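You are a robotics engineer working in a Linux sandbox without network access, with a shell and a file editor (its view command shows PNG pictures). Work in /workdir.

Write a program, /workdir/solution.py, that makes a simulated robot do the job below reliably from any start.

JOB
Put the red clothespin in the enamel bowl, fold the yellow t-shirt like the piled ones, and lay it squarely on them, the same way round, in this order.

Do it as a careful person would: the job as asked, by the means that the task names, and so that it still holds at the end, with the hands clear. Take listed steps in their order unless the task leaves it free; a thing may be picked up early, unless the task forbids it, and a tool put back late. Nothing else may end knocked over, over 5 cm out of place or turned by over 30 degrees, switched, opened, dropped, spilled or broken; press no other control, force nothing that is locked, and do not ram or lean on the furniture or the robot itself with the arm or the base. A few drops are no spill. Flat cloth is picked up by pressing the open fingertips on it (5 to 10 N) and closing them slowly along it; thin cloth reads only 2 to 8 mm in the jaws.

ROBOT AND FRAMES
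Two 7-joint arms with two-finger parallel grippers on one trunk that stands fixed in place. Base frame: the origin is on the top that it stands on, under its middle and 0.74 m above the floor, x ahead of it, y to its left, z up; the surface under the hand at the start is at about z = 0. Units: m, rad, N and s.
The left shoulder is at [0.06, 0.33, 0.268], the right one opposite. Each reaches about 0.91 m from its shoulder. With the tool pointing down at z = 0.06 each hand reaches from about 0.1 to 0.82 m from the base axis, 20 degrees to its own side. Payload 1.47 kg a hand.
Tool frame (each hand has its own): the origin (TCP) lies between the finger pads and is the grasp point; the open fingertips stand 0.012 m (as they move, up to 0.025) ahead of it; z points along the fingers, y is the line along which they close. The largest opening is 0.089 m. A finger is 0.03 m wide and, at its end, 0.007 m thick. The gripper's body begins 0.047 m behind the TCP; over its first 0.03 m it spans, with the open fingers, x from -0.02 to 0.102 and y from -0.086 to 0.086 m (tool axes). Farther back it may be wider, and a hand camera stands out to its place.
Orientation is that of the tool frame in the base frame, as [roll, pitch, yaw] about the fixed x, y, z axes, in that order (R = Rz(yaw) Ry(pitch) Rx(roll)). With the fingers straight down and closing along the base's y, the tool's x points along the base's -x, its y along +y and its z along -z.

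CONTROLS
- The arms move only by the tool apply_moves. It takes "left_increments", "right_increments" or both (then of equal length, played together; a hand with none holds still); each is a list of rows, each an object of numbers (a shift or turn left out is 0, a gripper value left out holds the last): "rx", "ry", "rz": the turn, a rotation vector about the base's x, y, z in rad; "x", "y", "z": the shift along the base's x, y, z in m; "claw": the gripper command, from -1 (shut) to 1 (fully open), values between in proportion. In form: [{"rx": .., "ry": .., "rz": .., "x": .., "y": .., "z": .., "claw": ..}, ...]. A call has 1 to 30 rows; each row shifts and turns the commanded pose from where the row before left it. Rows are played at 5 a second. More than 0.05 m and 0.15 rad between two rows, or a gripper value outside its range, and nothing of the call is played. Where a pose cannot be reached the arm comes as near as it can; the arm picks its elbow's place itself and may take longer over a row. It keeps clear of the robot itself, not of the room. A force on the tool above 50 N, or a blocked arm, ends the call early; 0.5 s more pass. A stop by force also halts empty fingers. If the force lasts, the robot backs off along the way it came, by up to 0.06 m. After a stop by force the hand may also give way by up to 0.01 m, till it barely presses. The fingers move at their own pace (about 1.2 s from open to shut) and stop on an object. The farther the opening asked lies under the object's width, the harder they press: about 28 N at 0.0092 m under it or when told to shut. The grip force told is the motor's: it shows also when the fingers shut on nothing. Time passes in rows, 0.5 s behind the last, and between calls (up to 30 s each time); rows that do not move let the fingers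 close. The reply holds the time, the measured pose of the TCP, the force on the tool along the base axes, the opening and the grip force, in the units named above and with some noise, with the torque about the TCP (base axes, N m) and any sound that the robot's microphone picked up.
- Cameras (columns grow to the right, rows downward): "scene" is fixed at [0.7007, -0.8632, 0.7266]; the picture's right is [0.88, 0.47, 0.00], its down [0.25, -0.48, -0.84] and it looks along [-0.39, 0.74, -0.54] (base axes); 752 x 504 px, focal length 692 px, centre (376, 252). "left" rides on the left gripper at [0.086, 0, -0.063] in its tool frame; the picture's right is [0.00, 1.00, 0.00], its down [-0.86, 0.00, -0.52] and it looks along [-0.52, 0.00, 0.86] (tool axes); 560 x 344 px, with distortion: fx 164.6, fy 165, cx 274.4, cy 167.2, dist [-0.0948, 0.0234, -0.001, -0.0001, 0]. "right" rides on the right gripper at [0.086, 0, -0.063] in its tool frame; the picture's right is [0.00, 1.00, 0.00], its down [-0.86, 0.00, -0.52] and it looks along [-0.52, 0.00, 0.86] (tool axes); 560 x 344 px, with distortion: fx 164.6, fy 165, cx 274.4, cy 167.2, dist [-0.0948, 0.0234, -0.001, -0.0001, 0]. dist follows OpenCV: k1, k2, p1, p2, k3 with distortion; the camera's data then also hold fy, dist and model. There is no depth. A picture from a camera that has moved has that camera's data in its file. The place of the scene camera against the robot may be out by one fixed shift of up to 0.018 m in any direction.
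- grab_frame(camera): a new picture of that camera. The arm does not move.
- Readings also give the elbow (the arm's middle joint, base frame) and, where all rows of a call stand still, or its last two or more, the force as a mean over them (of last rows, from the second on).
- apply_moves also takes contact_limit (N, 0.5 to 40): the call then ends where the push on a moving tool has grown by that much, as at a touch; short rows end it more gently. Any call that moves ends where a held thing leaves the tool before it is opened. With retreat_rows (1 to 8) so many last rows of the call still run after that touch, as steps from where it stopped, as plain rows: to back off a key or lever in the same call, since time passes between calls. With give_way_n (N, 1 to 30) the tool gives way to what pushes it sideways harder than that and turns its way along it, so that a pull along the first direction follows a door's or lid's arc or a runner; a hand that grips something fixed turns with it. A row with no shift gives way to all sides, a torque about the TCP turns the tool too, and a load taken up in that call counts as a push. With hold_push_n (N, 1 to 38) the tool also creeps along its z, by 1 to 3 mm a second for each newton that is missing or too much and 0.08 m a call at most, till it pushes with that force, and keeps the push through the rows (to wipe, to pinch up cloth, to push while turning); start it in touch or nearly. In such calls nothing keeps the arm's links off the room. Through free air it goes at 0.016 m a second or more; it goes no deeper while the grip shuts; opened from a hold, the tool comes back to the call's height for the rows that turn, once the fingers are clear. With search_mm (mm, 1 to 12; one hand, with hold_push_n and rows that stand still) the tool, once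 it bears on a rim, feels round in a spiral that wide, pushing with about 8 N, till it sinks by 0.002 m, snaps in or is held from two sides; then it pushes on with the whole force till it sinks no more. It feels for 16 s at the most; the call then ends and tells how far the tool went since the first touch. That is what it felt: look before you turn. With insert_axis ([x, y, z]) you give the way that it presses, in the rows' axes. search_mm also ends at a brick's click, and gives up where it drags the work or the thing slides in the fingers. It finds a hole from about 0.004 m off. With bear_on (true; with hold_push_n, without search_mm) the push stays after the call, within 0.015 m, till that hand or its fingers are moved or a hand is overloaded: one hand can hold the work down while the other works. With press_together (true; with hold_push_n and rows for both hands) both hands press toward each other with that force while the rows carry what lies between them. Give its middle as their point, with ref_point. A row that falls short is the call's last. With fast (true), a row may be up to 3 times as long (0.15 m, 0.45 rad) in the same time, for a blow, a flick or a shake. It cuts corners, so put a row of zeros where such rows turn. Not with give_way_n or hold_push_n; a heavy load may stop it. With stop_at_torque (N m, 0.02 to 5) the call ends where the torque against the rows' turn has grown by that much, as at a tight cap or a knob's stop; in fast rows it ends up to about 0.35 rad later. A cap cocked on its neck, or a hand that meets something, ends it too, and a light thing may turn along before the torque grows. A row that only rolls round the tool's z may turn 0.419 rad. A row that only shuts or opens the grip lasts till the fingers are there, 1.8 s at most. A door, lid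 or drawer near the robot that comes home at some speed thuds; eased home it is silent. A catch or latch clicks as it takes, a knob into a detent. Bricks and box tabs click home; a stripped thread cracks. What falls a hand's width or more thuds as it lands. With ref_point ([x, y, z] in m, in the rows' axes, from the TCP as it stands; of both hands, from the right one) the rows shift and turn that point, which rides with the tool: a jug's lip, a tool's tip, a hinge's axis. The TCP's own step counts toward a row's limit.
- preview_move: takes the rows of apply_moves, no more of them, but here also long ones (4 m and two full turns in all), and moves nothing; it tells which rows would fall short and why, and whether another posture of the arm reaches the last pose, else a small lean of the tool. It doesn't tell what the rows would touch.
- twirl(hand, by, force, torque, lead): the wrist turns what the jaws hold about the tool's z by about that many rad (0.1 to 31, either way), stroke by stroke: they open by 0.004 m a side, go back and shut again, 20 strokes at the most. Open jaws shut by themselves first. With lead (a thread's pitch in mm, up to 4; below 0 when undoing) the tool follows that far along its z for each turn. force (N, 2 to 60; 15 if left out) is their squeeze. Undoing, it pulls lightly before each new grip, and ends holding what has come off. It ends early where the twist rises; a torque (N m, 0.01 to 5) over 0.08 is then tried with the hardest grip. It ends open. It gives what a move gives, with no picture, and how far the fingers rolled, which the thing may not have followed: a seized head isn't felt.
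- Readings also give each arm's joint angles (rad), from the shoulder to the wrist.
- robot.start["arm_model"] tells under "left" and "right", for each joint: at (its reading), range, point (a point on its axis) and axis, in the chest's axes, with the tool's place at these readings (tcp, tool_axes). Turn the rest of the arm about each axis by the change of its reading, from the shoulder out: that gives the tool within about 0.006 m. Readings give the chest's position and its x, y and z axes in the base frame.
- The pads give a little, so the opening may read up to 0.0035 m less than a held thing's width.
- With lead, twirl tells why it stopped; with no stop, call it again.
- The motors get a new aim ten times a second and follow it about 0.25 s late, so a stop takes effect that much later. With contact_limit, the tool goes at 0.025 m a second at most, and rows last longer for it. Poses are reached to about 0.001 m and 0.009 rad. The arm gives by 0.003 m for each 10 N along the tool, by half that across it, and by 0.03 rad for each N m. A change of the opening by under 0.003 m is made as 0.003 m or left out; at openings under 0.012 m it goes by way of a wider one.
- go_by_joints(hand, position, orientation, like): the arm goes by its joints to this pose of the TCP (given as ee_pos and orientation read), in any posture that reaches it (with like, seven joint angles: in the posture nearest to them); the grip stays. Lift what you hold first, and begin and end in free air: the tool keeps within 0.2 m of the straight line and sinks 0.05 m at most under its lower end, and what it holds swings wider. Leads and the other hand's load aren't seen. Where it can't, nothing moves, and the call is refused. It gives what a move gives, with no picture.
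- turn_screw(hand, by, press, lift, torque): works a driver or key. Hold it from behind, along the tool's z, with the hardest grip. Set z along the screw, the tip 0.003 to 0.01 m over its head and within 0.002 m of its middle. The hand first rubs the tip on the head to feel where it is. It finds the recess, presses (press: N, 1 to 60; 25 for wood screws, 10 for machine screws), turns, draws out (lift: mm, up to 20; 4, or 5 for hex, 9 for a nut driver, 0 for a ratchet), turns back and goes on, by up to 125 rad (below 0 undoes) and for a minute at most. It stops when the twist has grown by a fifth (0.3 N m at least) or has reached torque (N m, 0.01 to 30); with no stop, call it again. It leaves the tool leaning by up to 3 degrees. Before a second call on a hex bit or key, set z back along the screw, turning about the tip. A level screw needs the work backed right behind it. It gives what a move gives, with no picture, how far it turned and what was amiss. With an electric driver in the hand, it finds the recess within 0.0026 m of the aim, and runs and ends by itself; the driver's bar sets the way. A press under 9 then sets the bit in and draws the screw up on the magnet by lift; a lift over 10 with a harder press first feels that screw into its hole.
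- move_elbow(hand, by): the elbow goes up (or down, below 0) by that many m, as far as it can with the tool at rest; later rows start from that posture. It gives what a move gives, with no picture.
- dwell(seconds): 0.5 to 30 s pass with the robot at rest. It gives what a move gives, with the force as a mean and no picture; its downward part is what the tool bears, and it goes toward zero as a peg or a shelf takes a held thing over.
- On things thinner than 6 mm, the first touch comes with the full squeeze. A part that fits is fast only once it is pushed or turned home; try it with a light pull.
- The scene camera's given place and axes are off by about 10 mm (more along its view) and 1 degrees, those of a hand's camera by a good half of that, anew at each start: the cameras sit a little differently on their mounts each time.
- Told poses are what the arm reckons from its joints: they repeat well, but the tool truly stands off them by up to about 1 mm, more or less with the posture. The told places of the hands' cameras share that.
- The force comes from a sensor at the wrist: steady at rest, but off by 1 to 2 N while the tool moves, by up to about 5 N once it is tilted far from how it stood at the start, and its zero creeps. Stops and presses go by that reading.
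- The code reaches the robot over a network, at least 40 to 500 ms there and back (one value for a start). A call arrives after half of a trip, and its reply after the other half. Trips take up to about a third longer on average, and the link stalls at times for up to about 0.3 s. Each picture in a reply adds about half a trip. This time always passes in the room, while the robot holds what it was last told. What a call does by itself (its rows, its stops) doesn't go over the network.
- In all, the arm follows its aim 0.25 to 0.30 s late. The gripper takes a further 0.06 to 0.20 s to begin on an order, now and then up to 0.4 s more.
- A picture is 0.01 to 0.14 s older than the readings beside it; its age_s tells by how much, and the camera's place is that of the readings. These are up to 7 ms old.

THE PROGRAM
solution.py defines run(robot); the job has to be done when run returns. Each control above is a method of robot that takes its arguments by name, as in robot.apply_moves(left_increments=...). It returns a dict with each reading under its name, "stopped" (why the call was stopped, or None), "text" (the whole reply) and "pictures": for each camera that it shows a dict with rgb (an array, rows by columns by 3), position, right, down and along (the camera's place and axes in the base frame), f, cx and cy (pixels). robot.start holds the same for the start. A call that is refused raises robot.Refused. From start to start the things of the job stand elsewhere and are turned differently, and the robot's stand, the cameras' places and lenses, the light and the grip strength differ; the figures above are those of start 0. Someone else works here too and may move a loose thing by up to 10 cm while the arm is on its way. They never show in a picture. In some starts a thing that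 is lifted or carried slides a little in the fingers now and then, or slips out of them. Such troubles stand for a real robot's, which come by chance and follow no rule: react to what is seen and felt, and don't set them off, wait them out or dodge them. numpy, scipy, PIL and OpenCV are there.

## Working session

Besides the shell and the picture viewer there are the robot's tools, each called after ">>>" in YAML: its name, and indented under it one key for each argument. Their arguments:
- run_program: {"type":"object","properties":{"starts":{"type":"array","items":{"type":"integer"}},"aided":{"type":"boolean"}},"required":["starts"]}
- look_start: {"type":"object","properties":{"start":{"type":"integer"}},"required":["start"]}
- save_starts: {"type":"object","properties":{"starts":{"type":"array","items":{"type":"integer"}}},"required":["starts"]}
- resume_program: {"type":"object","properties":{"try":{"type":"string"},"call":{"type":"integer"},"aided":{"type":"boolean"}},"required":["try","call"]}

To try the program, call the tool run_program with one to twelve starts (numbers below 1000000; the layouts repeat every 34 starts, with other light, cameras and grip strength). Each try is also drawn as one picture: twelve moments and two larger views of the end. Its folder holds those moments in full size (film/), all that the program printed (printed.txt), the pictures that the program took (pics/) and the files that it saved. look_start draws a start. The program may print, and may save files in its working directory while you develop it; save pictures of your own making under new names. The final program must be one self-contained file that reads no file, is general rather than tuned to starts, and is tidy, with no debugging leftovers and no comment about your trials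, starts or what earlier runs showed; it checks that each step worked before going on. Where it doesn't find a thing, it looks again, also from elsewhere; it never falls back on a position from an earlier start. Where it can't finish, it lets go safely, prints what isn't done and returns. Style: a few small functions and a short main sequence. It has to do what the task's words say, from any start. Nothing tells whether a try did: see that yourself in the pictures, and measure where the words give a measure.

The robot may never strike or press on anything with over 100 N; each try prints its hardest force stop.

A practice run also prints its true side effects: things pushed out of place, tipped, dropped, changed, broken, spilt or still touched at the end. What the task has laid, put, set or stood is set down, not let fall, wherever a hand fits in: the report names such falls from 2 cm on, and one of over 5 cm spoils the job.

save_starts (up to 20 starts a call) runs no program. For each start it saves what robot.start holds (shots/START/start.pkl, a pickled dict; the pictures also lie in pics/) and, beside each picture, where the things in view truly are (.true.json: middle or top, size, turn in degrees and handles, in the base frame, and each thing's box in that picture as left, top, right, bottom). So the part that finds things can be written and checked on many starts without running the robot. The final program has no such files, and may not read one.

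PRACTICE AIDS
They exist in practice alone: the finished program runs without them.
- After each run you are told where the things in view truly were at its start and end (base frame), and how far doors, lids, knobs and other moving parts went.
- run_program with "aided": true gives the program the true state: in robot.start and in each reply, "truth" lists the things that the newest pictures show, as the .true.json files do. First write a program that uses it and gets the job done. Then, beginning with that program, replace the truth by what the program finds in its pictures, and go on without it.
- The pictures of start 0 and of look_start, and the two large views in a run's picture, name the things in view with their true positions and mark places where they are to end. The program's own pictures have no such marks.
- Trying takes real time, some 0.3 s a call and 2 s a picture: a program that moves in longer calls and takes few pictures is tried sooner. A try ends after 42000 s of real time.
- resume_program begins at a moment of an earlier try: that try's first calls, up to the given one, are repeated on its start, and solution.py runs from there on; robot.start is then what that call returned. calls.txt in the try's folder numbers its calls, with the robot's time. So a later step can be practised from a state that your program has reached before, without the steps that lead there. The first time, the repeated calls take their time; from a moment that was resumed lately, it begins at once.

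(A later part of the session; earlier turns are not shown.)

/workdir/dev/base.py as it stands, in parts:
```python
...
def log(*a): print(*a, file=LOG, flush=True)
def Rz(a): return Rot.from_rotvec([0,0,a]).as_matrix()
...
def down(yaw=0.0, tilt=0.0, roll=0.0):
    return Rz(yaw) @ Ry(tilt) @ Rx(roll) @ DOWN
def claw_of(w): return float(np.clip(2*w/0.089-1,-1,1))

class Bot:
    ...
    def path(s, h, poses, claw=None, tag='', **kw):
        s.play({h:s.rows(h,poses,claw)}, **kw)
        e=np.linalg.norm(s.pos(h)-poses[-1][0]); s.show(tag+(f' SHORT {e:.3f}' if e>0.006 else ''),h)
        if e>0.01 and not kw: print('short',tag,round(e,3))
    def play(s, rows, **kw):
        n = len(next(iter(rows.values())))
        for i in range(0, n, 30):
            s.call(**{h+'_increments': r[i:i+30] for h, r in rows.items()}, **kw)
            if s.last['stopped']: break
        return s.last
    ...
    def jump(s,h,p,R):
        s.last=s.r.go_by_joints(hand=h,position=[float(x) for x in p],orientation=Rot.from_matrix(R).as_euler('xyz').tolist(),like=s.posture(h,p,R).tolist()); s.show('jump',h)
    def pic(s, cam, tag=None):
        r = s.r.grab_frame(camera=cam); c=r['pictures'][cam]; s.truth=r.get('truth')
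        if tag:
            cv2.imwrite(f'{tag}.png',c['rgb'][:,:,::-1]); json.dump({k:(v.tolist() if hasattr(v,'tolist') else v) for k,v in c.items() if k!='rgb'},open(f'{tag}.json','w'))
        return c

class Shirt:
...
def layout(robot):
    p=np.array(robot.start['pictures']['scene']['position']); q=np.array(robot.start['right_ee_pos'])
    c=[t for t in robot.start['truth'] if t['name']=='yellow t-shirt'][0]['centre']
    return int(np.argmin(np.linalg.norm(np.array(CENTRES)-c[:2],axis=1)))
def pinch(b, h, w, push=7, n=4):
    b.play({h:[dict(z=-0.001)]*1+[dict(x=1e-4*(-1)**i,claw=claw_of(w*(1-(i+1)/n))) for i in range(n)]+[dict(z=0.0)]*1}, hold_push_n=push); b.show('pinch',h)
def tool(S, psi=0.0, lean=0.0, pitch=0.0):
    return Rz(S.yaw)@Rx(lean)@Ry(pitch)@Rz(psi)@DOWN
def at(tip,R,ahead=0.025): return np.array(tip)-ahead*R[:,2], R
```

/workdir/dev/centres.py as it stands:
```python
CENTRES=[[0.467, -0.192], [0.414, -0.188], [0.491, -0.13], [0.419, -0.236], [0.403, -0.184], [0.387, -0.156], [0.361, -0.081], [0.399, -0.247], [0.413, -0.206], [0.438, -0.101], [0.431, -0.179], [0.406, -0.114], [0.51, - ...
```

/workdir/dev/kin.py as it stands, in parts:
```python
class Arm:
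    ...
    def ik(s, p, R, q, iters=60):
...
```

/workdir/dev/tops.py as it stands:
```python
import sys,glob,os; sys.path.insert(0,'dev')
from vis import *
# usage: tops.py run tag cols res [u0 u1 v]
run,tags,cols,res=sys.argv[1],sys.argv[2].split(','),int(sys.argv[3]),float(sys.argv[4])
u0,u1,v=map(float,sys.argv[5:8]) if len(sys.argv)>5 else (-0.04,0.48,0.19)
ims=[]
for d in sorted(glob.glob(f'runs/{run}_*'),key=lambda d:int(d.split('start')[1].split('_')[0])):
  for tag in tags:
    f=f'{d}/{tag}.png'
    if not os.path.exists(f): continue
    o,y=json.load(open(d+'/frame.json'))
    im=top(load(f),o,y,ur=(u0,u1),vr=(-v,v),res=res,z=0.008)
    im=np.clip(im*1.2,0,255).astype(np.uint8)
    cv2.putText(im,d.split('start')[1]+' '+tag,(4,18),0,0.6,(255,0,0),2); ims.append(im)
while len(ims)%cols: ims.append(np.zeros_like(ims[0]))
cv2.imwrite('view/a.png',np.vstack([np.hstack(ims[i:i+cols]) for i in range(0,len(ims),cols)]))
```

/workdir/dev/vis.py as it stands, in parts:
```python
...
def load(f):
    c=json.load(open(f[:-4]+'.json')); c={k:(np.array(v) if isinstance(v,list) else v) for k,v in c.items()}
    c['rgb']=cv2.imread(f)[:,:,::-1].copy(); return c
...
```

View /workdir/view/a.png

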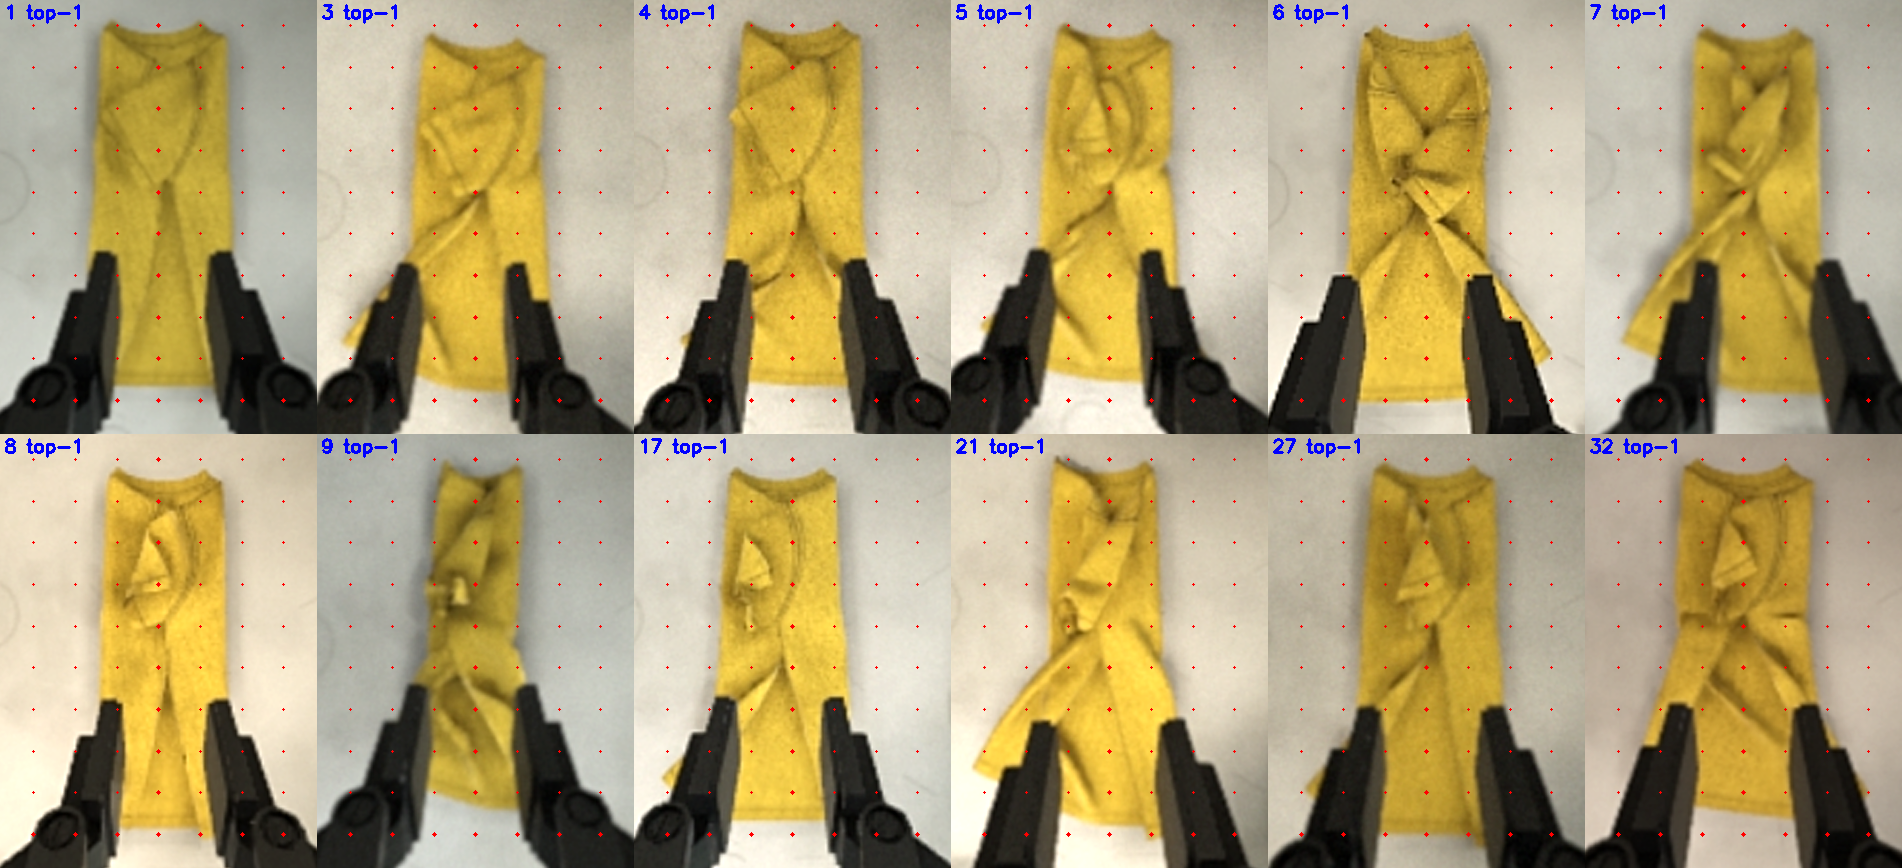

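```bash
cd /workdir; cat >> dev/base.py <<'E'
PI=np.pi
def project(c,P):
    d=P-c['position']; z=d@c['along']; x=d@c['right']/z; y=d@c['down']/z
    r2=x*x+y*y
    if c.get('dist') is not None:
        k1,k2,p1,p2,k3=c['dist']; g=1+k1*r2+k2*r2**2+k3*r2**3
        x,y=x*g+2*p1*x*y+p2*(r2+2*x*x), y*g+p1*(r2+2*y*y)+2*p2*x*y
    return np.where(z<0.01,-99,c['cx']+c['f']*x),np.where(z<0.01,-99,c['cy']+c.get('fy',c['f'])*y)
class Frame:
    def __init__(s,o,yaw): s.o=np.array([o[0],o[1],0.0]); s.yaw=yaw
    def __call__(s,u,v,z=0.0): return s.o + Rz(s.yaw)@np.array([u,v,z])
def yellow(c,S,z=0.008):
    U,V=np.meshgrid(np.arange(-0.15,0.6,0.002),np.arange(-0.3,0.3,0.002),indexing='ij')
    P=np.stack([U,V,0*U+z],-1)@Rz(S.yaw).T+S.o
    u,v=project(c,P); im=cv2.remap(c['rgb'],u.astype(np.float32),v.astype(np.float32),cv2.INTER_LINEAR).astype(float)
    m=((np.minimum(im[...,0],im[...,1]*1.15)-im[...,2])>0.4*im[...,0])&(im[...,0]>60)&(im[...,1]>0.62*im[...,0])
    n,l,st,_=cv2.connectedComponentsWithStats(m.astype(np.uint8)); m=l==1+np.argmax(st[1:,4])
    return np.c_[U[m],V[m]]
def rect(pts,S):
    (cu,cv),(a,bb),ang=cv2.minAreaRect(pts.astype(np.float32)); ang=np.radians(ang)
    while ang>PI/4: ang-=PI/2; a,bb=bb,a
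    while ang<-PI/4: ang+=PI/2; a,bb=bb,a
    log('rect',np.round([cu,cv,a,bb,np.degrees(ang)],3))
    return Frame(S(cu,cv),S.yaw+ang),a,bb
SH=np.array([0.06,-0.33,0.268])
def span(p,R):
    d=p-0.247*R[:,2]-SH; a=d@R[:,2]; return np.hypot(a,np.linalg.norm(d-a*R[:,2])-0.076)
def fit(tip,R):
    d=np.array(tip)-SH; ax=np.cross(d,[0,0,1]); ax/=np.linalg.norm(ax)
    for t in np.arange(0,1.6,0.02):
        p,Q=at(tip,Rot.from_rotvec(ax*t).as_matrix()@R)
        if span(p,Q)<0.63: break
    return p,Q
def pile_of(truth):
    for t in truth:
        if t['name']=='folded blue t-shirt': return Frame(t['centre'],np.radians(t['yaw']+90))
E
cat > dev/e5.py <<'E'
D=dict(g=(0.30,0.215),hk=0.55,l1=0.8,w=0.03,n=10,v0=0.104,z1=0.018,du=0.0,hw=0.03,hhk=0.5,grip=None,gw=0.06,cu=0.425)
VAR={1:dict(H=3),4:dict(H=3,hw=0.07,cu=0.40,hk=0.45),9:dict(H=2,hk=0.35,grip='fold'),7:dict(H=3,hw=0.05,cu=0.415,du=0.01),
 0:dict(H=1,grip='fold'),2:dict(H=1,grip='side',hk=0.45),13:dict(H=1,grip='collar',hw=0.045,du=0.015),14:dict(H=1,grip='fold',gw=0.085,hhk=0.35,hw=0.045,g=(0.305,0.222)),
 15:dict(H=2,grip='side',g=(0.29,0.21)),20:dict(H=2,grip='fold',hw=0.05,cu=0.415,hk=0.45,du=-0.015),23:dict(H=1,grip='side',gw=0.085,hhk=0.65,l1=0.5),18:dict(H=1,grip='fold',gw=0.04,hw=0.06,w=0.04)}
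def let_go(b,p,R,w=0.03):
    b.path('right',[(p+[0,0,0.001*i],R) for i in (1,2,3)]+[(p-0.04*R[:,2],R),(p-0.04*R[:,2]+[0,0,0.08],R)],claw_of(w),'release')
def take(b,tip,R,w,z=0.003):
    b.jump('right',*at(tip+[0,0,0.12],R))
    b.path('right',[at(tip+[0,0,h],R) for h in (0.08,0.045,0.012+z,z)],claw_of(w),'down')
    pinch(b,'right',w,n=4 if w<0.05 else 6)
def look(b,F,u,tag,z=0.3):
    b.jump('right',F(u,0,z),down(F.yaw-PI,0.5)); b.play({'right':[dict(claw=1.0)]}); return b.pic('right',tag)
def side(b,S,sg,P):
    u,vg=P['g']
    take(b,S(u,sg*vg),tool(S,-PI),P['w'])
    L=vg-P['v0']; A=[]
    for t in np.arange(1,P['n']+1)/P['n']:
        a=PI*t; R=tool(S,-PI,sg*P['l1']*t)
        A.append(at(S(u+P['du']*t,sg*(P['v0']+L*np.cos(a)),0.004+(P['z1']-0.004)*t+L*P['hk']*np.sin(a)),R))
    b.path('right',A,tag='over'); let_go(b,*A[-1])
def snap(b,tag):
    b.pic('scene',tag+'_s'); b.pic('left',tag+'_l'); b.pic('right',tag+'_r')
def run(robot):
    b = Bot(robot); S = Shirt(robot.start['truth']); k=layout(robot)
    P=dict(D,**VAR[k]); log(k,P)
    b.jump('left',np.array([0.3,0.33,0.15]),down(-1.2,-0.5))
    side(b,S,1,P); side(b,S,-1,P)
    F,Ls,Ws=rect(yellow(look(b,S,0.2,'strip'),S),S); Pl=pile_of(b.truth)
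    if Pl is None: Pl=Frame(S(0.12,-0.36),S.yaw); print('no pile')
    json.dump([Pl.o.tolist(),Pl.yaw],open('pile.json','w'))
    F=Frame(F(-Ls/2,0),F.yaw); H=P['H']; ts=np.arange(1,15)/14
    if H==3:
        take(b,F(P['cu'],0),tool(F,-PI/2),P['hw']); b.pic('right','grip')
        b.path('right',[fit(F(P['cu']-0.17*t,0,0.53*t),tool(F,-PI/2)) for t in ts],tag='lift'); snap(b,'lift')
        p0=F(P['cu']-0.17,0,0.53); p1=Pl(0.11,0,0.53)
        b.path('right',[fit(p0+(p1-p0)*t,down(F.yaw-PI/2+(Pl.yaw-F.yaw-PI)*t)) for t in np.arange(1,25)/24],tag='carry'); snap(b,'carry')
        b.path('right',[fit(Pl(0.11-0.26*t,0,0.50-0.26*t),tool(Pl,-1.5*PI)) for t in ts],tag='lay'); snap(b,'lay')
        A=[fit(Pl(-0.15+0.245*t,0,0.24-0.175*t**1.3),tool(Pl,-1.5*PI,0,0.6*t)) for t in ts]
        b.path('right',A,tag='over'); snap(b,'over'); let_go(b,*A[-1],w=P['hw'])
    else:
        u0,u1=(P['hw']/2-0.006,0.425) if H==1 else (P['cu'],0.025); sg=np.sign(u1-u0)
        take(b,F(u0,0),tool(F,-PI/2),P['hw']); b.pic('right','grip')
        A=[fit(F(u0+(u1-u0)*(1-np.cos(PI*t))/2,0,0.004+0.018*t+0.21*P['hhk']*np.sin(PI*t)),tool(F,-PI/2,0,0.3*t*sg if H==1 else 0)) for t in ts]
        b.path('right',A[:8],tag='half'); snap(b,'half')
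        b.path('right',A[8:],tag='over'); let_go(b,*A[-1],w=P['hw'])
        G,Lp,Wp=rect(yellow(look(b,S,0.2,'pack'),S,0.015),S)
        # direction of the gripped edge, in the package's frame; where it has to end on the pile
        e={'fold':PI if H==1 else 0,'collar':0 if H==1 else PI,'side':PI/2}[P['grip']]; L=Wp if P['grip']=='side' else Lp
        e2={'fold':PI,'collar':0,'side':-PI/2}[P['grip']]
        E=Frame(G.o,G.yaw+e); T=Frame(Pl.o,Pl.yaw+e2); gw=P['gw']
        turn=(T.yaw-E.yaw+(PI if H==1 else 0)+PI)%(2*PI)-PI
        y0=G.yaw+(-PI if P['grip']=='side' else -PI/2)
        if P['grip']!='side': turn=turn if turn<0 else turn-2*PI
        else:
            if abs(turn)>PI/2: turn=turn if turn<0 else turn-2*PI; y0+=PI*0.0
        log('turn',turn)
        g=L/2-gw/2+0.008
        ax=Rz(E.yaw)@[0,1,0]
        take(b,E(g,0),Rot.from_rotvec(ax*np.arctan(0.008/gw)).as_matrix()@down(y0),gw,z=0.012); b.pic('right','grip2')
        ts=np.arange(1,9)/8
        b.path('right',[fit(E(g-0.12*t*t,0,0.02+0.28*t),down(y0)) for t in ts],tag='lift'); snap(b,'lift')
        p0=E(g-0.12,0,0.30); p1=T(-L/2-0.02,0,0.30)
        b.path('right',[fit(p0+(p1-p0)*t,down(y0+turn*t)) for t in np.arange(1,25)/24],tag='carry'); snap(b,'carry')
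        ax=Rz(T.yaw)@[0,1,0]
        A=[fit(T(-L/2-0.02+(L-0.01)*np.sin(PI/2*t),0,0.055+(L-0.02)*np.cos(PI/2*t)),Rot.from_rotvec(ax*0.6*t).as_matrix()@down(y0+turn)) for t in np.arange(0,11)/10]
        b.path('right',A,tag='lay'); snap(b,'over'); let_go(b,*A[-1],w=0.05)
    b.pic('scene','end_s')
    d=Pl.o-SH; az=np.arctan2(d[1],d[0])
    b.jump('right',Pl.o+[0,0,0.25]+Rz(az)@[-0.08,0,0],down(az-PI/2,0.5)); b.play({'right':[dict(claw=1.0)]}); b.pic('right','end')
    print(round(time.time()-b.t0))
E
cat dev/base.py dev/kin.py dev/centres.py dev/e5.py > solution.py
cat > dev/mock.py <<'E'
"kinematic stand-in for the robot, to catch errors before a slow run"
import sys,os,pickle,json,numpy as np,cv2
from scipy.spatial.transform import Rotation as Rot
os.makedirs('/tmp/mock',exist_ok=True)
src=open('/workdir/solution.py').read()
class Mock:
    class Refused(Exception): pass
    def __init__(s,i,ns):
        s.start=pickle.load(open(f'/workdir/shots/{i}/start.pkl','rb')); th={}
        for c in ['scene','left','right']:
            for t in json.load(open(f'/workdir/shots/{i}/pics/000_{c}.true.json'))['things']: th[t['name']]=t
        s.start['truth']=list(th.values()); s.s=dict(s.start); s.ns=ns; s.arm={h:ns['Arm'](s.start,h) for h in('left','right')}
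    def set(s,h,p,R,q):
        q,e=s.arm[h].ik(p,R,q,15)
        if e>0.003: print('  IK',h,np.round(p,2),round(e,3),np.round(q,1))
        s.s[h+'_ee_pos']=list(p); s.s[h+'_orientation']=list(Rot.from_matrix(R).as_euler('xyz')); s.s[h+'_joint angles']=q
    def apply_moves(s,**kw):
        for h in('left','right'):
            rows=kw.get(h+'_increments',[]); assert len(rows)<=30
            for r in rows:
                d=np.array([r.get(k,0) for k in 'xyz']); w=np.array([r.get('r'+k,0) for k in 'xyz']); assert np.linalg.norm(d)<=0.05 and np.linalg.norm(w)<=0.15
                s.set(h,s.s[h+'_ee_pos']+d,(Rot.from_rotvec(w)*Rot.from_euler('xyz',s.s[h+'_orientation'])).as_matrix(),s.s[h+'_joint angles']); s.s['clock']+=0.2/len([k for k in kw if 'incr' in k])
        s.s['clock']+=0.7; return dict(s.s)
    def go_by_joints(s,hand,position,orientation,like=None):
        s.set(hand,np.array(position),Rot.from_euler('xyz',orientation).as_matrix(),like); s.s['clock']+=3; return dict(s.s)
    def grab_frame(s,camera): return dict(s.s,pictures={camera:s.start['pictures'][camera]})
os.chdir('/tmp/mock')
for i in map(int,sys.argv[1:]):
    ns={}; exec(src,ns)
    if 'rect' in ns:
        n=[0]
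        def rect(p,S,ns=ns,n=n):
            n[0]+=1
            return (ns['Frame'](S(0.225,0),S.yaw),0.45,0.18) if n[0]==1 else (ns['Frame'](S(0.335 if ns['VAR'][i%34].get('H',1)==1 else 0.11,0),S.yaw),0.23,0.18)
        ns['rect']=rect; ns['yellow']=lambda *a:None
    print('start',i); m=Mock(i,ns); ns['run'](m); print('  clock',round(m.s['clock']))
E
python3 dev/mock.py 1 4 9 7 0 2 13 14 15 20 23 18 2>&1 | awk '/IK/{c++; if(c>2) next} /start/{c=0} {print}'
```

```text
start 1
no pile
0
  clock 57
start 4
no pile
0
  clock 58
start 9
no pile
  IK right [ 0.24 -0.46  0.14] 0.067 [-1.  -1.5 -0.   3.2  0.4  1.1  0.4]
  IK right [ 0.23 -0.46  0.11] 0.155 [-1.3 -2.   0.1  3.2  0.6  1.6  0.3]
0
  clock 69
start 7
no pile
0
  clock 58
start 0
no pile
0
  clock 69
start 2
no pile
0
  clock 69
start 13
no pile
  IK right [ 0.7  -0.41  0.19] 0.009 [ 0.1  1.2 -0.1  0.3 -0.4  1.9  0.8]
0
  clock 69
start 14
no pile
0
  clock 69
start 15
no pile
0
  clock 69
start 20
0
  clock 69
start 23
  IK right [ 0.69 -0.56  0.19] 0.003 [-0.5  1.1  0.1  0.5  0.4  1.7 -0.8]
0
  clock 69
start 18
no pile
  IK right [ 0.63 -0.04  0.16] 0.003 [ 0.5  1.1 -0.   0.5 -0.1  1.8 -1.8]
0
  clock 69
```

>>> run_program:
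  starts: [1,4,9,7,0,2,13,14,15,20,23,18]
  aided: true

```text
start 1: the program ran to its end; ended at 84 s after 39 calls; force stops 0; side effects: none; picture: runs/008_start1/film.png
truly, at the start (base frame, m): red clothespin middle [0.185, 0.067, 0.008], turned 64.0 degrees; enamel bowl middle [0.482, 0.233, 0.025], turned -23.0 degrees; yellow t-shirt middle [0.414, -0.188, 0.002], its own corners (two of the hem, then the upper outer ends) [[0.183, -0.355, 0.002], [0.182, -0.022, 0.002], [0.529, 0.065, 0.003], [0.529, -0.44, 0.003]], the middle of its top edge [0.617, -0.188, 0.002], 100% lying open; green clothespin middle [0.477, 0.222, 0.012], turned 153.0 degrees; blue clothespin middle [0.487, 0.244, 0.012], turned -15.0 degrees
truly, at the end (base frame, m): red clothespin middle [0.185, 0.067, 0.008], turned 64.0 degrees; enamel bowl middle [0.482, 0.233, 0.025], turned -23.0 degrees; yellow t-shirt middle [0.284, -0.515, 0.052], its own corners (two of the hem, then the upper outer ends) [[0.412, -0.519, 0.011], [0.383, -0.513, 0.008], [0.307, -0.506, 0.075], [0.245, -0.458, 0.001]], the middle of its top edge [0.372, -0.549, 0.061], 20% lying open; blue clothespin middle [0.487, 0.244, 0.012], turned -15.0 degrees; green clothespin middle [0.477, 0.222, 0.012], turned 153.0 degrees; folded blue t-shirt middle [0.264, -0.63, 0.031], turned -58.0 degrees; folded green t-shirt middle [0.276, -0.634, 0.01], turned -60.0 degrees
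no pile
2583

start 4: the program ran to its end; ended at 82 s after 39 calls; force stops 0; side effects: none; picture: runs/008_start4/film.png
truly, at the start (base frame, m): red clothespin middle [0.335, 0.115, 0.008], turned -173.0 degrees; enamel bowl middle [0.593, 0.186, 0.025], turned -38.0 degrees; yellow t-shirt middle [0.403, -0.184, 0.002], its own corners (two of the hem, then the upper outer ends) [[0.18, -0.362, 0.002], [0.163, -0.029, 0.002], [0.505, 0.074, 0.003], [0.53, -0.43, 0.003]], the middle of its top edge [0.606, -0.173, 0.002], 100% lying open; green clothespin middle [0.586, 0.176, 0.012], turned 138.0 degrees; blue clothespin middle [0.6, 0.195, 0.012], turned -30.0 degrees
truly, at the end (base frame, m): red clothespin middle [0.335, 0.115, 0.008], turned -173.0 degrees; enamel bowl middle [0.593, 0.186, 0.025], turned -38.0 degrees; yellow t-shirt middle [0.301, -0.583, 0.063], its own corners (two of the hem, then the upper outer ends) [[0.445, -0.571, 0.002], [0.371, -0.55, 0.054], [0.338, -0.531, 0.065], [0.299, -0.611, 0.043]], the middle of its top edge [0.269, -0.525, 0.076], 22% lying open; folded blue t-shirt middle [0.274, -0.611, 0.031], turned -109.0 degrees; folded green t-shirt middle [0.28, -0.62, 0.01], turned -112.0 degrees; blue clothespin middle [0.6, 0.195, 0.012], turned -30.0 degrees; green clothespin middle [0.586, 0.176, 0.012], turned 138.0 degrees
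no pile
2582

start 9: the program ran to its end; ended at 94 s after 48 calls; force stops 0; side effects: none; picture: runs/008_start9/film.png
truly, at the start (base frame, m): red clothespin middle [0.289, 0.16, 0.008], turned -47.0 degrees; enamel bowl middle [0.5, 0.397, 0.025], turned -100.0 degrees; yellow t-shirt middle [0.438, -0.101, 0.002], its own corners (two of the hem, then the upper outer ends) [[0.205, -0.265, 0.002], [0.209, 0.068, 0.002], [0.556, 0.15, 0.003], [0.55, -0.355, 0.003]], the middle of its top edge [0.641, -0.104, 0.002], 100% lying open; green clothespin middle [0.488, 0.399, 0.012], turned 76.0 degrees; blue clothespin middle [0.512, 0.395, 0.012], turned -92.0 degrees
truly, at the end (base frame, m): red clothespin middle [0.289, 0.16, 0.008], turned -47.0 degrees; enamel bowl middle [0.5, 0.397, 0.025], turned -100.0 degrees; yellow t-shirt middle [0.297, -0.463, 0.067], its own corners (two of the hem, then the upper outer ends) [[0.422, -0.406, 0.009], [0.432, -0.5, 0.028], [0.255, -0.475, 0.077], [0.246, -0.445, 0.077]], the middle of its top edge [0.382, -0.476, 0.065], 23% lying open; folded blue t-shirt middle [0.291, -0.481, 0.031], turned -104.0 degrees; green clothespin middle [0.488, 0.399, 0.012], turned 76.0 degrees; folded green t-shirt middle [0.299, -0.493, 0.01], turned -106.0 degrees; blue clothespin middle [0.512, 0.395, 0.012], turned -92.0 degrees
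no pile
short lay 0.072
short release 0.059
3055

start 7: the program ran to its end; ended at 77 s after 39 calls; force stops 0; side effects: none; picture: runs/008_start7/film.png
truly, at the start (base frame, m): red clothespin middle [0.454, 0.047, 0.008], turned 144.0 degrees; enamel bowl middle [0.615, 0.199, 0.025], turned 74.0 degrees; yellow t-shirt middle [0.399, -0.247, 0.002], its own corners (two of the hem, then the upper outer ends) [[0.178, -0.427, 0.002], [0.158, -0.095, 0.002], [0.498, 0.011, 0.003], [0.53, -0.491, 0.003]], the middle of its top edge [0.601, -0.234, 0.002], 100% lying open; blue clothespin middle [0.603, 0.203, 0.012], turned 82.0 degrees; green clothespin middle [0.626, 0.196, 0.012], turned -110.0 degrees
truly, at the end (base frame, m): red clothespin middle [0.454, 0.047, 0.008], turned 144.0 degrees; enamel bowl middle [0.615, 0.199, 0.025], turned 74.0 degrees; yellow t-shirt middle [0.297, -0.616, 0.059], its own corners (two of the hem, then the upper outer ends) [[0.405, -0.531, 0.028], [0.404, -0.62, 0.045], [0.211, -0.73, 0.011], [0.232, -0.538, 0.042]], the middle of its top edge [0.4, -0.615, 0.065], 29% lying open; folded blue t-shirt middle [0.287, -0.61, 0.031], turned -85.0 degrees; folded green t-shirt middle [0.301, -0.614, 0.01], turned -88.0 degrees; blue clothespin middle [0.603, 0.203, 0.012], turned 82.0 degrees; green clothespin middle [0.626, 0.196, 0.012], turned -110.0 degrees
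no pile
2314

start 0: the program ran to its end; ended at 88 s after 48 calls; force stops 0; side effects: none; picture: runs/008_start0/film.png
truly, at the start (base frame, m): red clothespin middle [0.172, 0.15, 0.008], turned -156.0 degrees; enamel bowl middle [0.337, 0.245, 0.025], turned -138.0 degrees; yellow t-shirt middle [0.467, -0.192, 0.002], its own corners (two of the hem, then the upper outer ends) [[0.426, -0.475, 0.002], [0.186, -0.243, 0.002], [0.365, 0.066, 0.003], [0.728, -0.285, 0.003]], the middle of its top edge [0.608, -0.046, 0.002], 100% lying open; blue clothespin middle [0.345, 0.236, 0.012], turned -130.0 degrees; green clothespin middle [0.329, 0.253, 0.012], turned 38.0 degrees
truly, at the end (base frame, m): red clothespin middle [0.172, 0.15, 0.008], turned -156.0 degrees; enamel bowl middle [0.337, 0.245, 0.025], turned -138.0 degrees; yellow t-shirt middle [0.653, -0.436, 0.03], its own corners (two of the hem, then the upper outer ends) [[0.633, -0.577, 0.002], [0.682, -0.509, 0.059], [0.662, -0.289, 0.021], [0.711, -0.347, 0.033]], the middle of its top edge [0.676, -0.298, 0.002], 37% lying open; green clothespin middle [0.329, 0.253, 0.012], turned 38.0 degrees; blue clothespin middle [0.345, 0.236, 0.012], turned -130.0 degrees; folded blue t-shirt middle [0.77, -0.472, 0.031], turned -29.0 degrees; folded green t-shirt middle [0.779, -0.462, 0.01], turned -31.0 degrees
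no pile
2745

start 2: the program ran to its end; ended at 79 s after 48 calls; force stops 0; side effects: none; picture: runs/008_start2/film.png
truly, at the start (base frame, m): red clothespin middle [0.092, 0.059, 0.008], turned -16.0 degrees; enamel bowl middle [0.356, 0.246, 0.025], turned 114.0 degrees; yellow t-shirt middle [0.491, -0.13, 0.002], its own corners (two of the hem, then the upper outer ends) [[0.462, -0.414, 0.002], [0.213, -0.193, 0.002], [0.377, 0.123, 0.003], [0.756, -0.211, 0.003]], the middle of its top edge [0.625, 0.022, 0.002], 100% lying open; green clothespin middle [0.367, 0.251, 0.012], turned -70.0 degrees; blue clothespin middle [0.345, 0.241, 0.012], turned 122.0 degrees
truly, at the end (base frame, m): red clothespin middle [0.092, 0.059, 0.008], turned -16.0 degrees; enamel bowl middle [0.356, 0.246, 0.025], turned 114.0 degrees; yellow t-shirt middle [0.685, -0.455, 0.048], its own corners (two of the hem, then the upper outer ends) [[0.667, -0.401, 0.002], [0.755, -0.506, 0.043], [0.679, -0.424, 0.041], [0.604, -0.401, 0.001]], the middle of its top edge [0.78, -0.389, 0.05], 29% lying open; green clothespin middle [0.367, 0.251, 0.012], turned -70.0 degrees; blue clothespin middle [0.345, 0.241, 0.012], turned 122.0 degrees; folded blue t-shirt middle [0.758, -0.48, 0.031], turned -45.0 degrees
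no pile
2589

start 13: the program ran to its end; ended at 95 s after 48 calls; force stops 0; side effects: none; picture: runs/008_start13/film.png
truly, at the start (base frame, m): red clothespin middle [0.215, 0.086, 0.008], turned 36.0 degrees; enamel bowl middle [0.295, 0.233, 0.025], turned 98.0 degrees; yellow t-shirt middle [0.446, -0.167, 0.002], its own corners (two of the hem, then the upper outer ends) [[0.401, -0.449, 0.002], [0.164, -0.214, 0.002], [0.347, 0.092, 0.003], [0.706, -0.263, 0.003]], the middle of its top edge [0.588, -0.023, 0.002], 100% lying open; green clothespin middle [0.307, 0.234, 0.012], turned -86.0 degrees; blue clothespin middle [0.283, 0.231, 0.012], turned 106.0 degrees
truly, at the end (base frame, m): red clothespin middle [0.215, 0.086, 0.008], turned 36.0 degrees; enamel bowl middle [0.295, 0.233, 0.025], turned 98.0 degrees; yellow t-shirt middle [0.593, -0.475, 0.045], its own corners (two of the hem, then the upper outer ends) [[0.557, -0.379, 0.02], [0.719, -0.498, 0.043], [0.598, -0.432, 0.022], [0.609, -0.428, 0.005]], the middle of its top edge [0.597, -0.365, 0.002], 26% lying open; green clothespin middle [0.307, 0.234, 0.012], turned -86.0 degrees; blue clothespin middle [0.283, 0.231, 0.012], turned 106.0 degrees; folded blue t-shirt middle [0.664, -0.533, 0.031], turned -63.0 degrees; folded green t-shirt middle [0.675, -0.535, 0.01], turned -66.0 degrees
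no pile
short release 0.026
2960

start 14: the program ran to its end; ended at 88 s after 48 calls; force stops 0; side effects: none; picture: runs/008_start14/film.png
truly, at the start (base frame, m): red clothespin middle [0.19, 0.053, 0.008], turned 43.0 degrees; enamel bowl middle [0.292, 0.211, 0.025], turned -25.0 degrees; yellow t-shirt middle [0.461, -0.174, 0.002], its own corners (two of the hem, then the upper outer ends) [[0.428, -0.457, 0.002], [0.182, -0.232, 0.002], [0.352, 0.081, 0.003], [0.725, -0.259, 0.003]], the middle of its top edge [0.598, -0.024, 0.002], 100% lying open; blue clothespin middle [0.297, 0.222, 0.012], turned -17.0 degrees; green clothespin middle [0.287, 0.2, 0.012], turned 151.0 degrees
truly, at the end (base frame, m): red clothespin middle [0.19, 0.053, 0.008], turned 43.0 degrees; enamel bowl middle [0.292, 0.211, 0.025], turned -25.0 degrees; yellow t-shirt middle [0.593, -0.551, 0.027], its own corners (two of the hem, then the upper outer ends) [[0.617, -0.426, 0.002], [0.711, -0.508, 0.056], [0.59, -0.539, 0.01], [0.598, -0.571, 0.006]], the middle of its top edge [0.66, -0.483, 0.067], 25% lying open; blue clothespin middle [0.297, 0.222, 0.012], turned -17.0 degrees; green clothespin middle [0.287, 0.2, 0.012], turned 151.0 degrees; folded blue t-shirt middle [0.717, -0.477, 0.031], turned -54.0 degrees; folded green t-shirt middle [0.734, -0.482, 0.01], turned -56.0 degrees
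no pile
2982

start 15: the program ran to its end; ended at 106 s after 48 calls; force stops 0; side effects: none; picture: runs/008_start15/film.png
truly, at the start (base frame, m): red clothespin middle [0.197, 0.077, 0.008], turned -71.0 degrees; enamel bowl middle [0.322, 0.204, 0.025], turned -117.0 degrees; yellow t-shirt middle [0.484, -0.153, 0.002], its own corners (two of the hem, then the upper outer ends) [[0.438, -0.434, 0.002], [0.202, -0.199, 0.002], [0.387, 0.107, 0.003], [0.743, -0.25, 0.003]], the middle of its top edge [0.627, -0.009, 0.002], 100% lying open; blue clothespin middle [0.333, 0.199, 0.012], turned -109.0 degrees; green clothespin middle [0.312, 0.21, 0.012], turned 59.0 degrees
truly, at the end (base frame, m): red clothespin middle [0.197, 0.077, 0.008], turned -71.0 degrees; enamel bowl middle [0.322, 0.204, 0.025], turned -117.0 degrees; yellow t-shirt middle [0.651, -0.505, 0.046], its own corners (two of the hem, then the upper outer ends) [[0.659, -0.38, 0.002], [0.752, -0.485, 0.053], [0.634, -0.485, 0.047], [0.526, -0.431, 0.001]], the middle of its top edge [0.677, -0.438, 0.056], 32% lying open; green clothespin middle [0.312, 0.21, 0.012], turned 59.0 degrees; blue clothespin middle [0.333, 0.199, 0.012], turned -109.0 degrees; folded blue t-shirt middle [0.719, -0.487, 0.031], turned -74.0 degrees; folded green t-shirt middle [0.726, -0.49, 0.01], turned -76.0 degrees
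no pile
3110

start 20: the program ran to its end; ended at 93 s after 48 calls; force stops 0; side effects: none; picture: runs/008_start20/film.png
truly, at the start (base frame, m): red clothespin middle [0.2, 0.012, 0.008], turned -146.0 degrees; enamel bowl middle [0.227, 0.272, 0.025], turned 105.0 degrees; yellow t-shirt middle [0.504, -0.158, 0.002], its own corners (two of the hem, then the upper outer ends) [[0.456, -0.44, 0.002], [0.222, -0.202, 0.002], [0.408, 0.102, 0.003], [0.762, -0.258, 0.003]], the middle of its top edge [0.648, -0.016, 0.002], 100% lying open; green clothespin middle [0.239, 0.276, 0.012], turned -79.0 degrees; blue clothespin middle [0.216, 0.269, 0.012], turned 113.0 degrees; folded blue t-shirt middle [0.692, -0.55, 0.031], turned -33.0 degrees; folded green t-shirt middle [0.7, -0.54, 0.01], turned -35.0 degrees
truly, at the end (base frame, m): red clothespin middle [0.2, 0.012, 0.008], turned -146.0 degrees; enamel bowl middle [0.227, 0.272, 0.025], turned 105.0 degrees; yellow t-shirt middle [0.638, -0.509, 0.054], its own corners (two of the hem, then the upper outer ends) [[0.655, -0.431, 0.022], [0.716, -0.531, 0.046], [0.655, -0.495, 0.043], [0.629, -0.498, 0.047]], the middle of its top edge [0.697, -0.471, 0.068], 22% lying open; green clothespin middle [0.239, 0.276, 0.012], turned -79.0 degrees; blue clothespin middle [0.216, 0.269, 0.012], turned 113.0 degrees; folded blue t-shirt middle [0.692, -0.55, 0.031], turned -33.0 degrees; folded green t-shirt middle [0.7, -0.54, 0.01], turned -35.0 degrees
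no pile
3019

start 23: the program ran to its end; ended at 91 s after 48 calls; force stops 0; side effects: none; picture: runs/008_start23/film.png
truly, at the start (base frame, m): red clothespin middle [0.167, -0.077, 0.008], turned 160.0 degrees; enamel bowl middle [0.241, 0.155, 0.025], turned -98.0 degrees; yellow t-shirt middle [0.475, -0.195, 0.002], its own corners (two of the hem, then the upper outer ends) [[0.428, -0.477, 0.002], [0.194, -0.24, 0.002], [0.379, 0.065, 0.003], [0.735, -0.293, 0.003]], the middle of its top edge [0.619, -0.052, 0.002], 100% lying open; blue clothespin middle [0.252, 0.153, 0.012], turned -90.0 degrees; green clothespin middle [0.229, 0.157, 0.012], turned 78.0 degrees; folded blue t-shirt middle [0.685, -0.475, 0.031], turned -76.0 degrees; folded green t-shirt middle [0.692, -0.478, 0.01], turned -79.0 degrees
truly, at the end (base frame, m): red clothespin middle [0.167, -0.077, 0.008], turned 160.0 degrees; enamel bowl middle [0.241, 0.155, 0.025], turned -98.0 degrees; yellow t-shirt middle [0.693, -0.535, 0.05], its own corners (two of the hem, then the upper outer ends) [[0.672, -0.433, 0.044], [0.705, -0.585, 0.018], [0.726, -0.549, 0.054], [0.737, -0.566, 0.045]], the middle of its top edge [0.809, -0.494, 0.043], 27% lying open; blue clothespin middle [0.252, 0.153, 0.012], turned -90.0 degrees; folded blue t-shirt middle [0.685, -0.475, 0.031], turned -76.0 degrees; green clothespin middle [0.229, 0.157, 0.012], turned 78.0 degrees; folded green t-shirt middle [0.692, -0.478, 0.01], turned -79.0 degrees
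short release 0.017
3159

start 18: the program ran to its end; ended at 84 s after 48 calls; force stops 0; side effects: none; picture: runs/008_start18/film.png
truly, at the start (base frame, m): red clothespin middle [0.253, -0.064, 0.008], turned 46.0 degrees; enamel bowl middle [0.216, 0.164, 0.025], turned 163.0 degrees; yellow t-shirt middle [0.469, -0.185, 0.002], its own corners (two of the hem, then the upper outer ends) [[0.405, -0.463, 0.002], [0.185, -0.212, 0.002], [0.389, 0.081, 0.003], [0.721, -0.299, 0.003]], the middle of its top edge [0.622, -0.051, 0.002], 100% lying open; blue clothespin middle [0.213, 0.153, 0.012], turned 171.0 degrees; green clothespin middle [0.22, 0.176, 0.012], turned -21.0 degrees
truly, at the end (base frame, m): red clothespin middle [0.253, -0.064, 0.008], turned 46.0 degrees; enamel bowl middle [0.216, 0.164, 0.025], turned 163.0 degrees; yellow t-shirt middle [0.627, -0.499, 0.058], its own corners (two of the hem, then the upper outer ends) [[0.676, -0.348, 0.046], [0.741, -0.506, 0.047], [0.621, -0.509, 0.057], [0.638, -0.521, 0.046]], the middle of its top edge [0.721, -0.449, 0.064], 27% lying open; green clothespin middle [0.22, 0.176, 0.012], turned -21.0 degrees; folded blue t-shirt middle [0.648, -0.485, 0.031], turned -58.0 degrees; blue clothespin middle [0.213, 0.153, 0.012], turned 171.0 degrees; folded green t-shirt middle [0.662, -0.489, 0.01], turned -61.0 degrees
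short release 0.041
2904
```

```bash
cd /workdir; python3 dev/tops.py 008 strip 6 0.0012; cp view/a.png view/b.png; python3 dev/tops.py 008 pack 5 0.0011 -0.06 0.5 0.2; grep -h "rect\|pinch" runs/008_start{0,14,20}/log.txt | cut -c1-110
```

```text
[17.6 630] pinch R p=[0.361, 0.0073, 0.0273] f=[0.7, -1.1, 7.3] gap=0.0036 g=6.8 q=[ 0.8  0.3 -0.   2.3  0.   
[32.4 1248] pinch R p=[0.6705, -0.2918, 0.0269] f=[-0.3, 0.6, 6.3] gap=0.0036 g=7.1 q=[ 0.   0.7  0.   1.6 -0.
rect [ 0.224 -0.003  0.464  0.23   0.   ]
[47.7 1631] pinch R p=[0.3112, -0.3593, 0.0268] f=[0.7, 1.7, 6.5] gap=0.002 g=20.9 q=[-0.1 -0.2 -0.1  3.  -0.1
rect [ 0.302 -0.001  0.28   0.198  0.   ]
[69.8 2248] pinch R p=[0.4357, -0.2284, 0.0289] f=[0.9, 1.4, 7.3] gap=0.004 g=28.5 q=[ 0.3  0.1 -0.   2.6  0.3
[13.3 288] pinch R p=[0.348, 0.0314, 0.0275] f=[0.5, 0.3, 6.8] gap=0.0028 g=27.7 q=[0.9 0.3 0.  2.3 0.  0.5 0.
[24.4 846] pinch R p=[0.6754, -0.2678, 0.0275] f=[-1.2, 1.1, 7.3] gap=0.0021 g=28.0 q=[ 0.1  0.7  0.   1.6 -0.
rect [ 0.219 -0.003  0.435  0.214 -1.219]
[42.4 1275] pinch R p=[0.3194, -0.3297, 0.0273] f=[0.8, 1.1, 6.7] gap=0.0039 g=27.9 q=[ 0.  -0.2 -0.   3.  -0.
rect [ 0.329 -0.     0.198  0.192  0.   ]
[66.6 2100] pinch R p=[0.485, -0.149, 0.0329] f=[1.7, 1.3, 7.4] gap=0.0108 g=27.9 q=[ 0.4  0.3 -0.   2.4  0.1 
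[13.5 330] pinch R p=[0.4034, 0.0441, 0.0271] f=[-0.1, -0.6, 6.8] gap=0.0032 g=28.1 q=[0.8 0.4 0.  2.1 0.  0.6
[24.7 894] pinch R p=[0.7053, -0.2622, 0.0268] f=[-1.0, 0.3, 6.8] gap=0.0027 g=27.6 q=[ 0.1  0.8  0.   1.4 -0.
rect [ 0.208  0.     0.471  0.268 -0.466]
[46.5 1646] pinch R p=[0.6184, -0.0485, 0.0294] f=[0.4, -0.3, 7.5] gap=0.0073 g=4.1 q=[ 0.4  0.8  0.   1.5 -0.
rect [0.07  0.009 0.229 0.268 6.009]
[71.6 2453] pinch R p=[0.4441, -0.1928, 0.0279] f=[0.0, -0.4, 7.0] gap=0.0073 g=15.8 q=[ 0.4  0.2 -0.   2.4 -0
```

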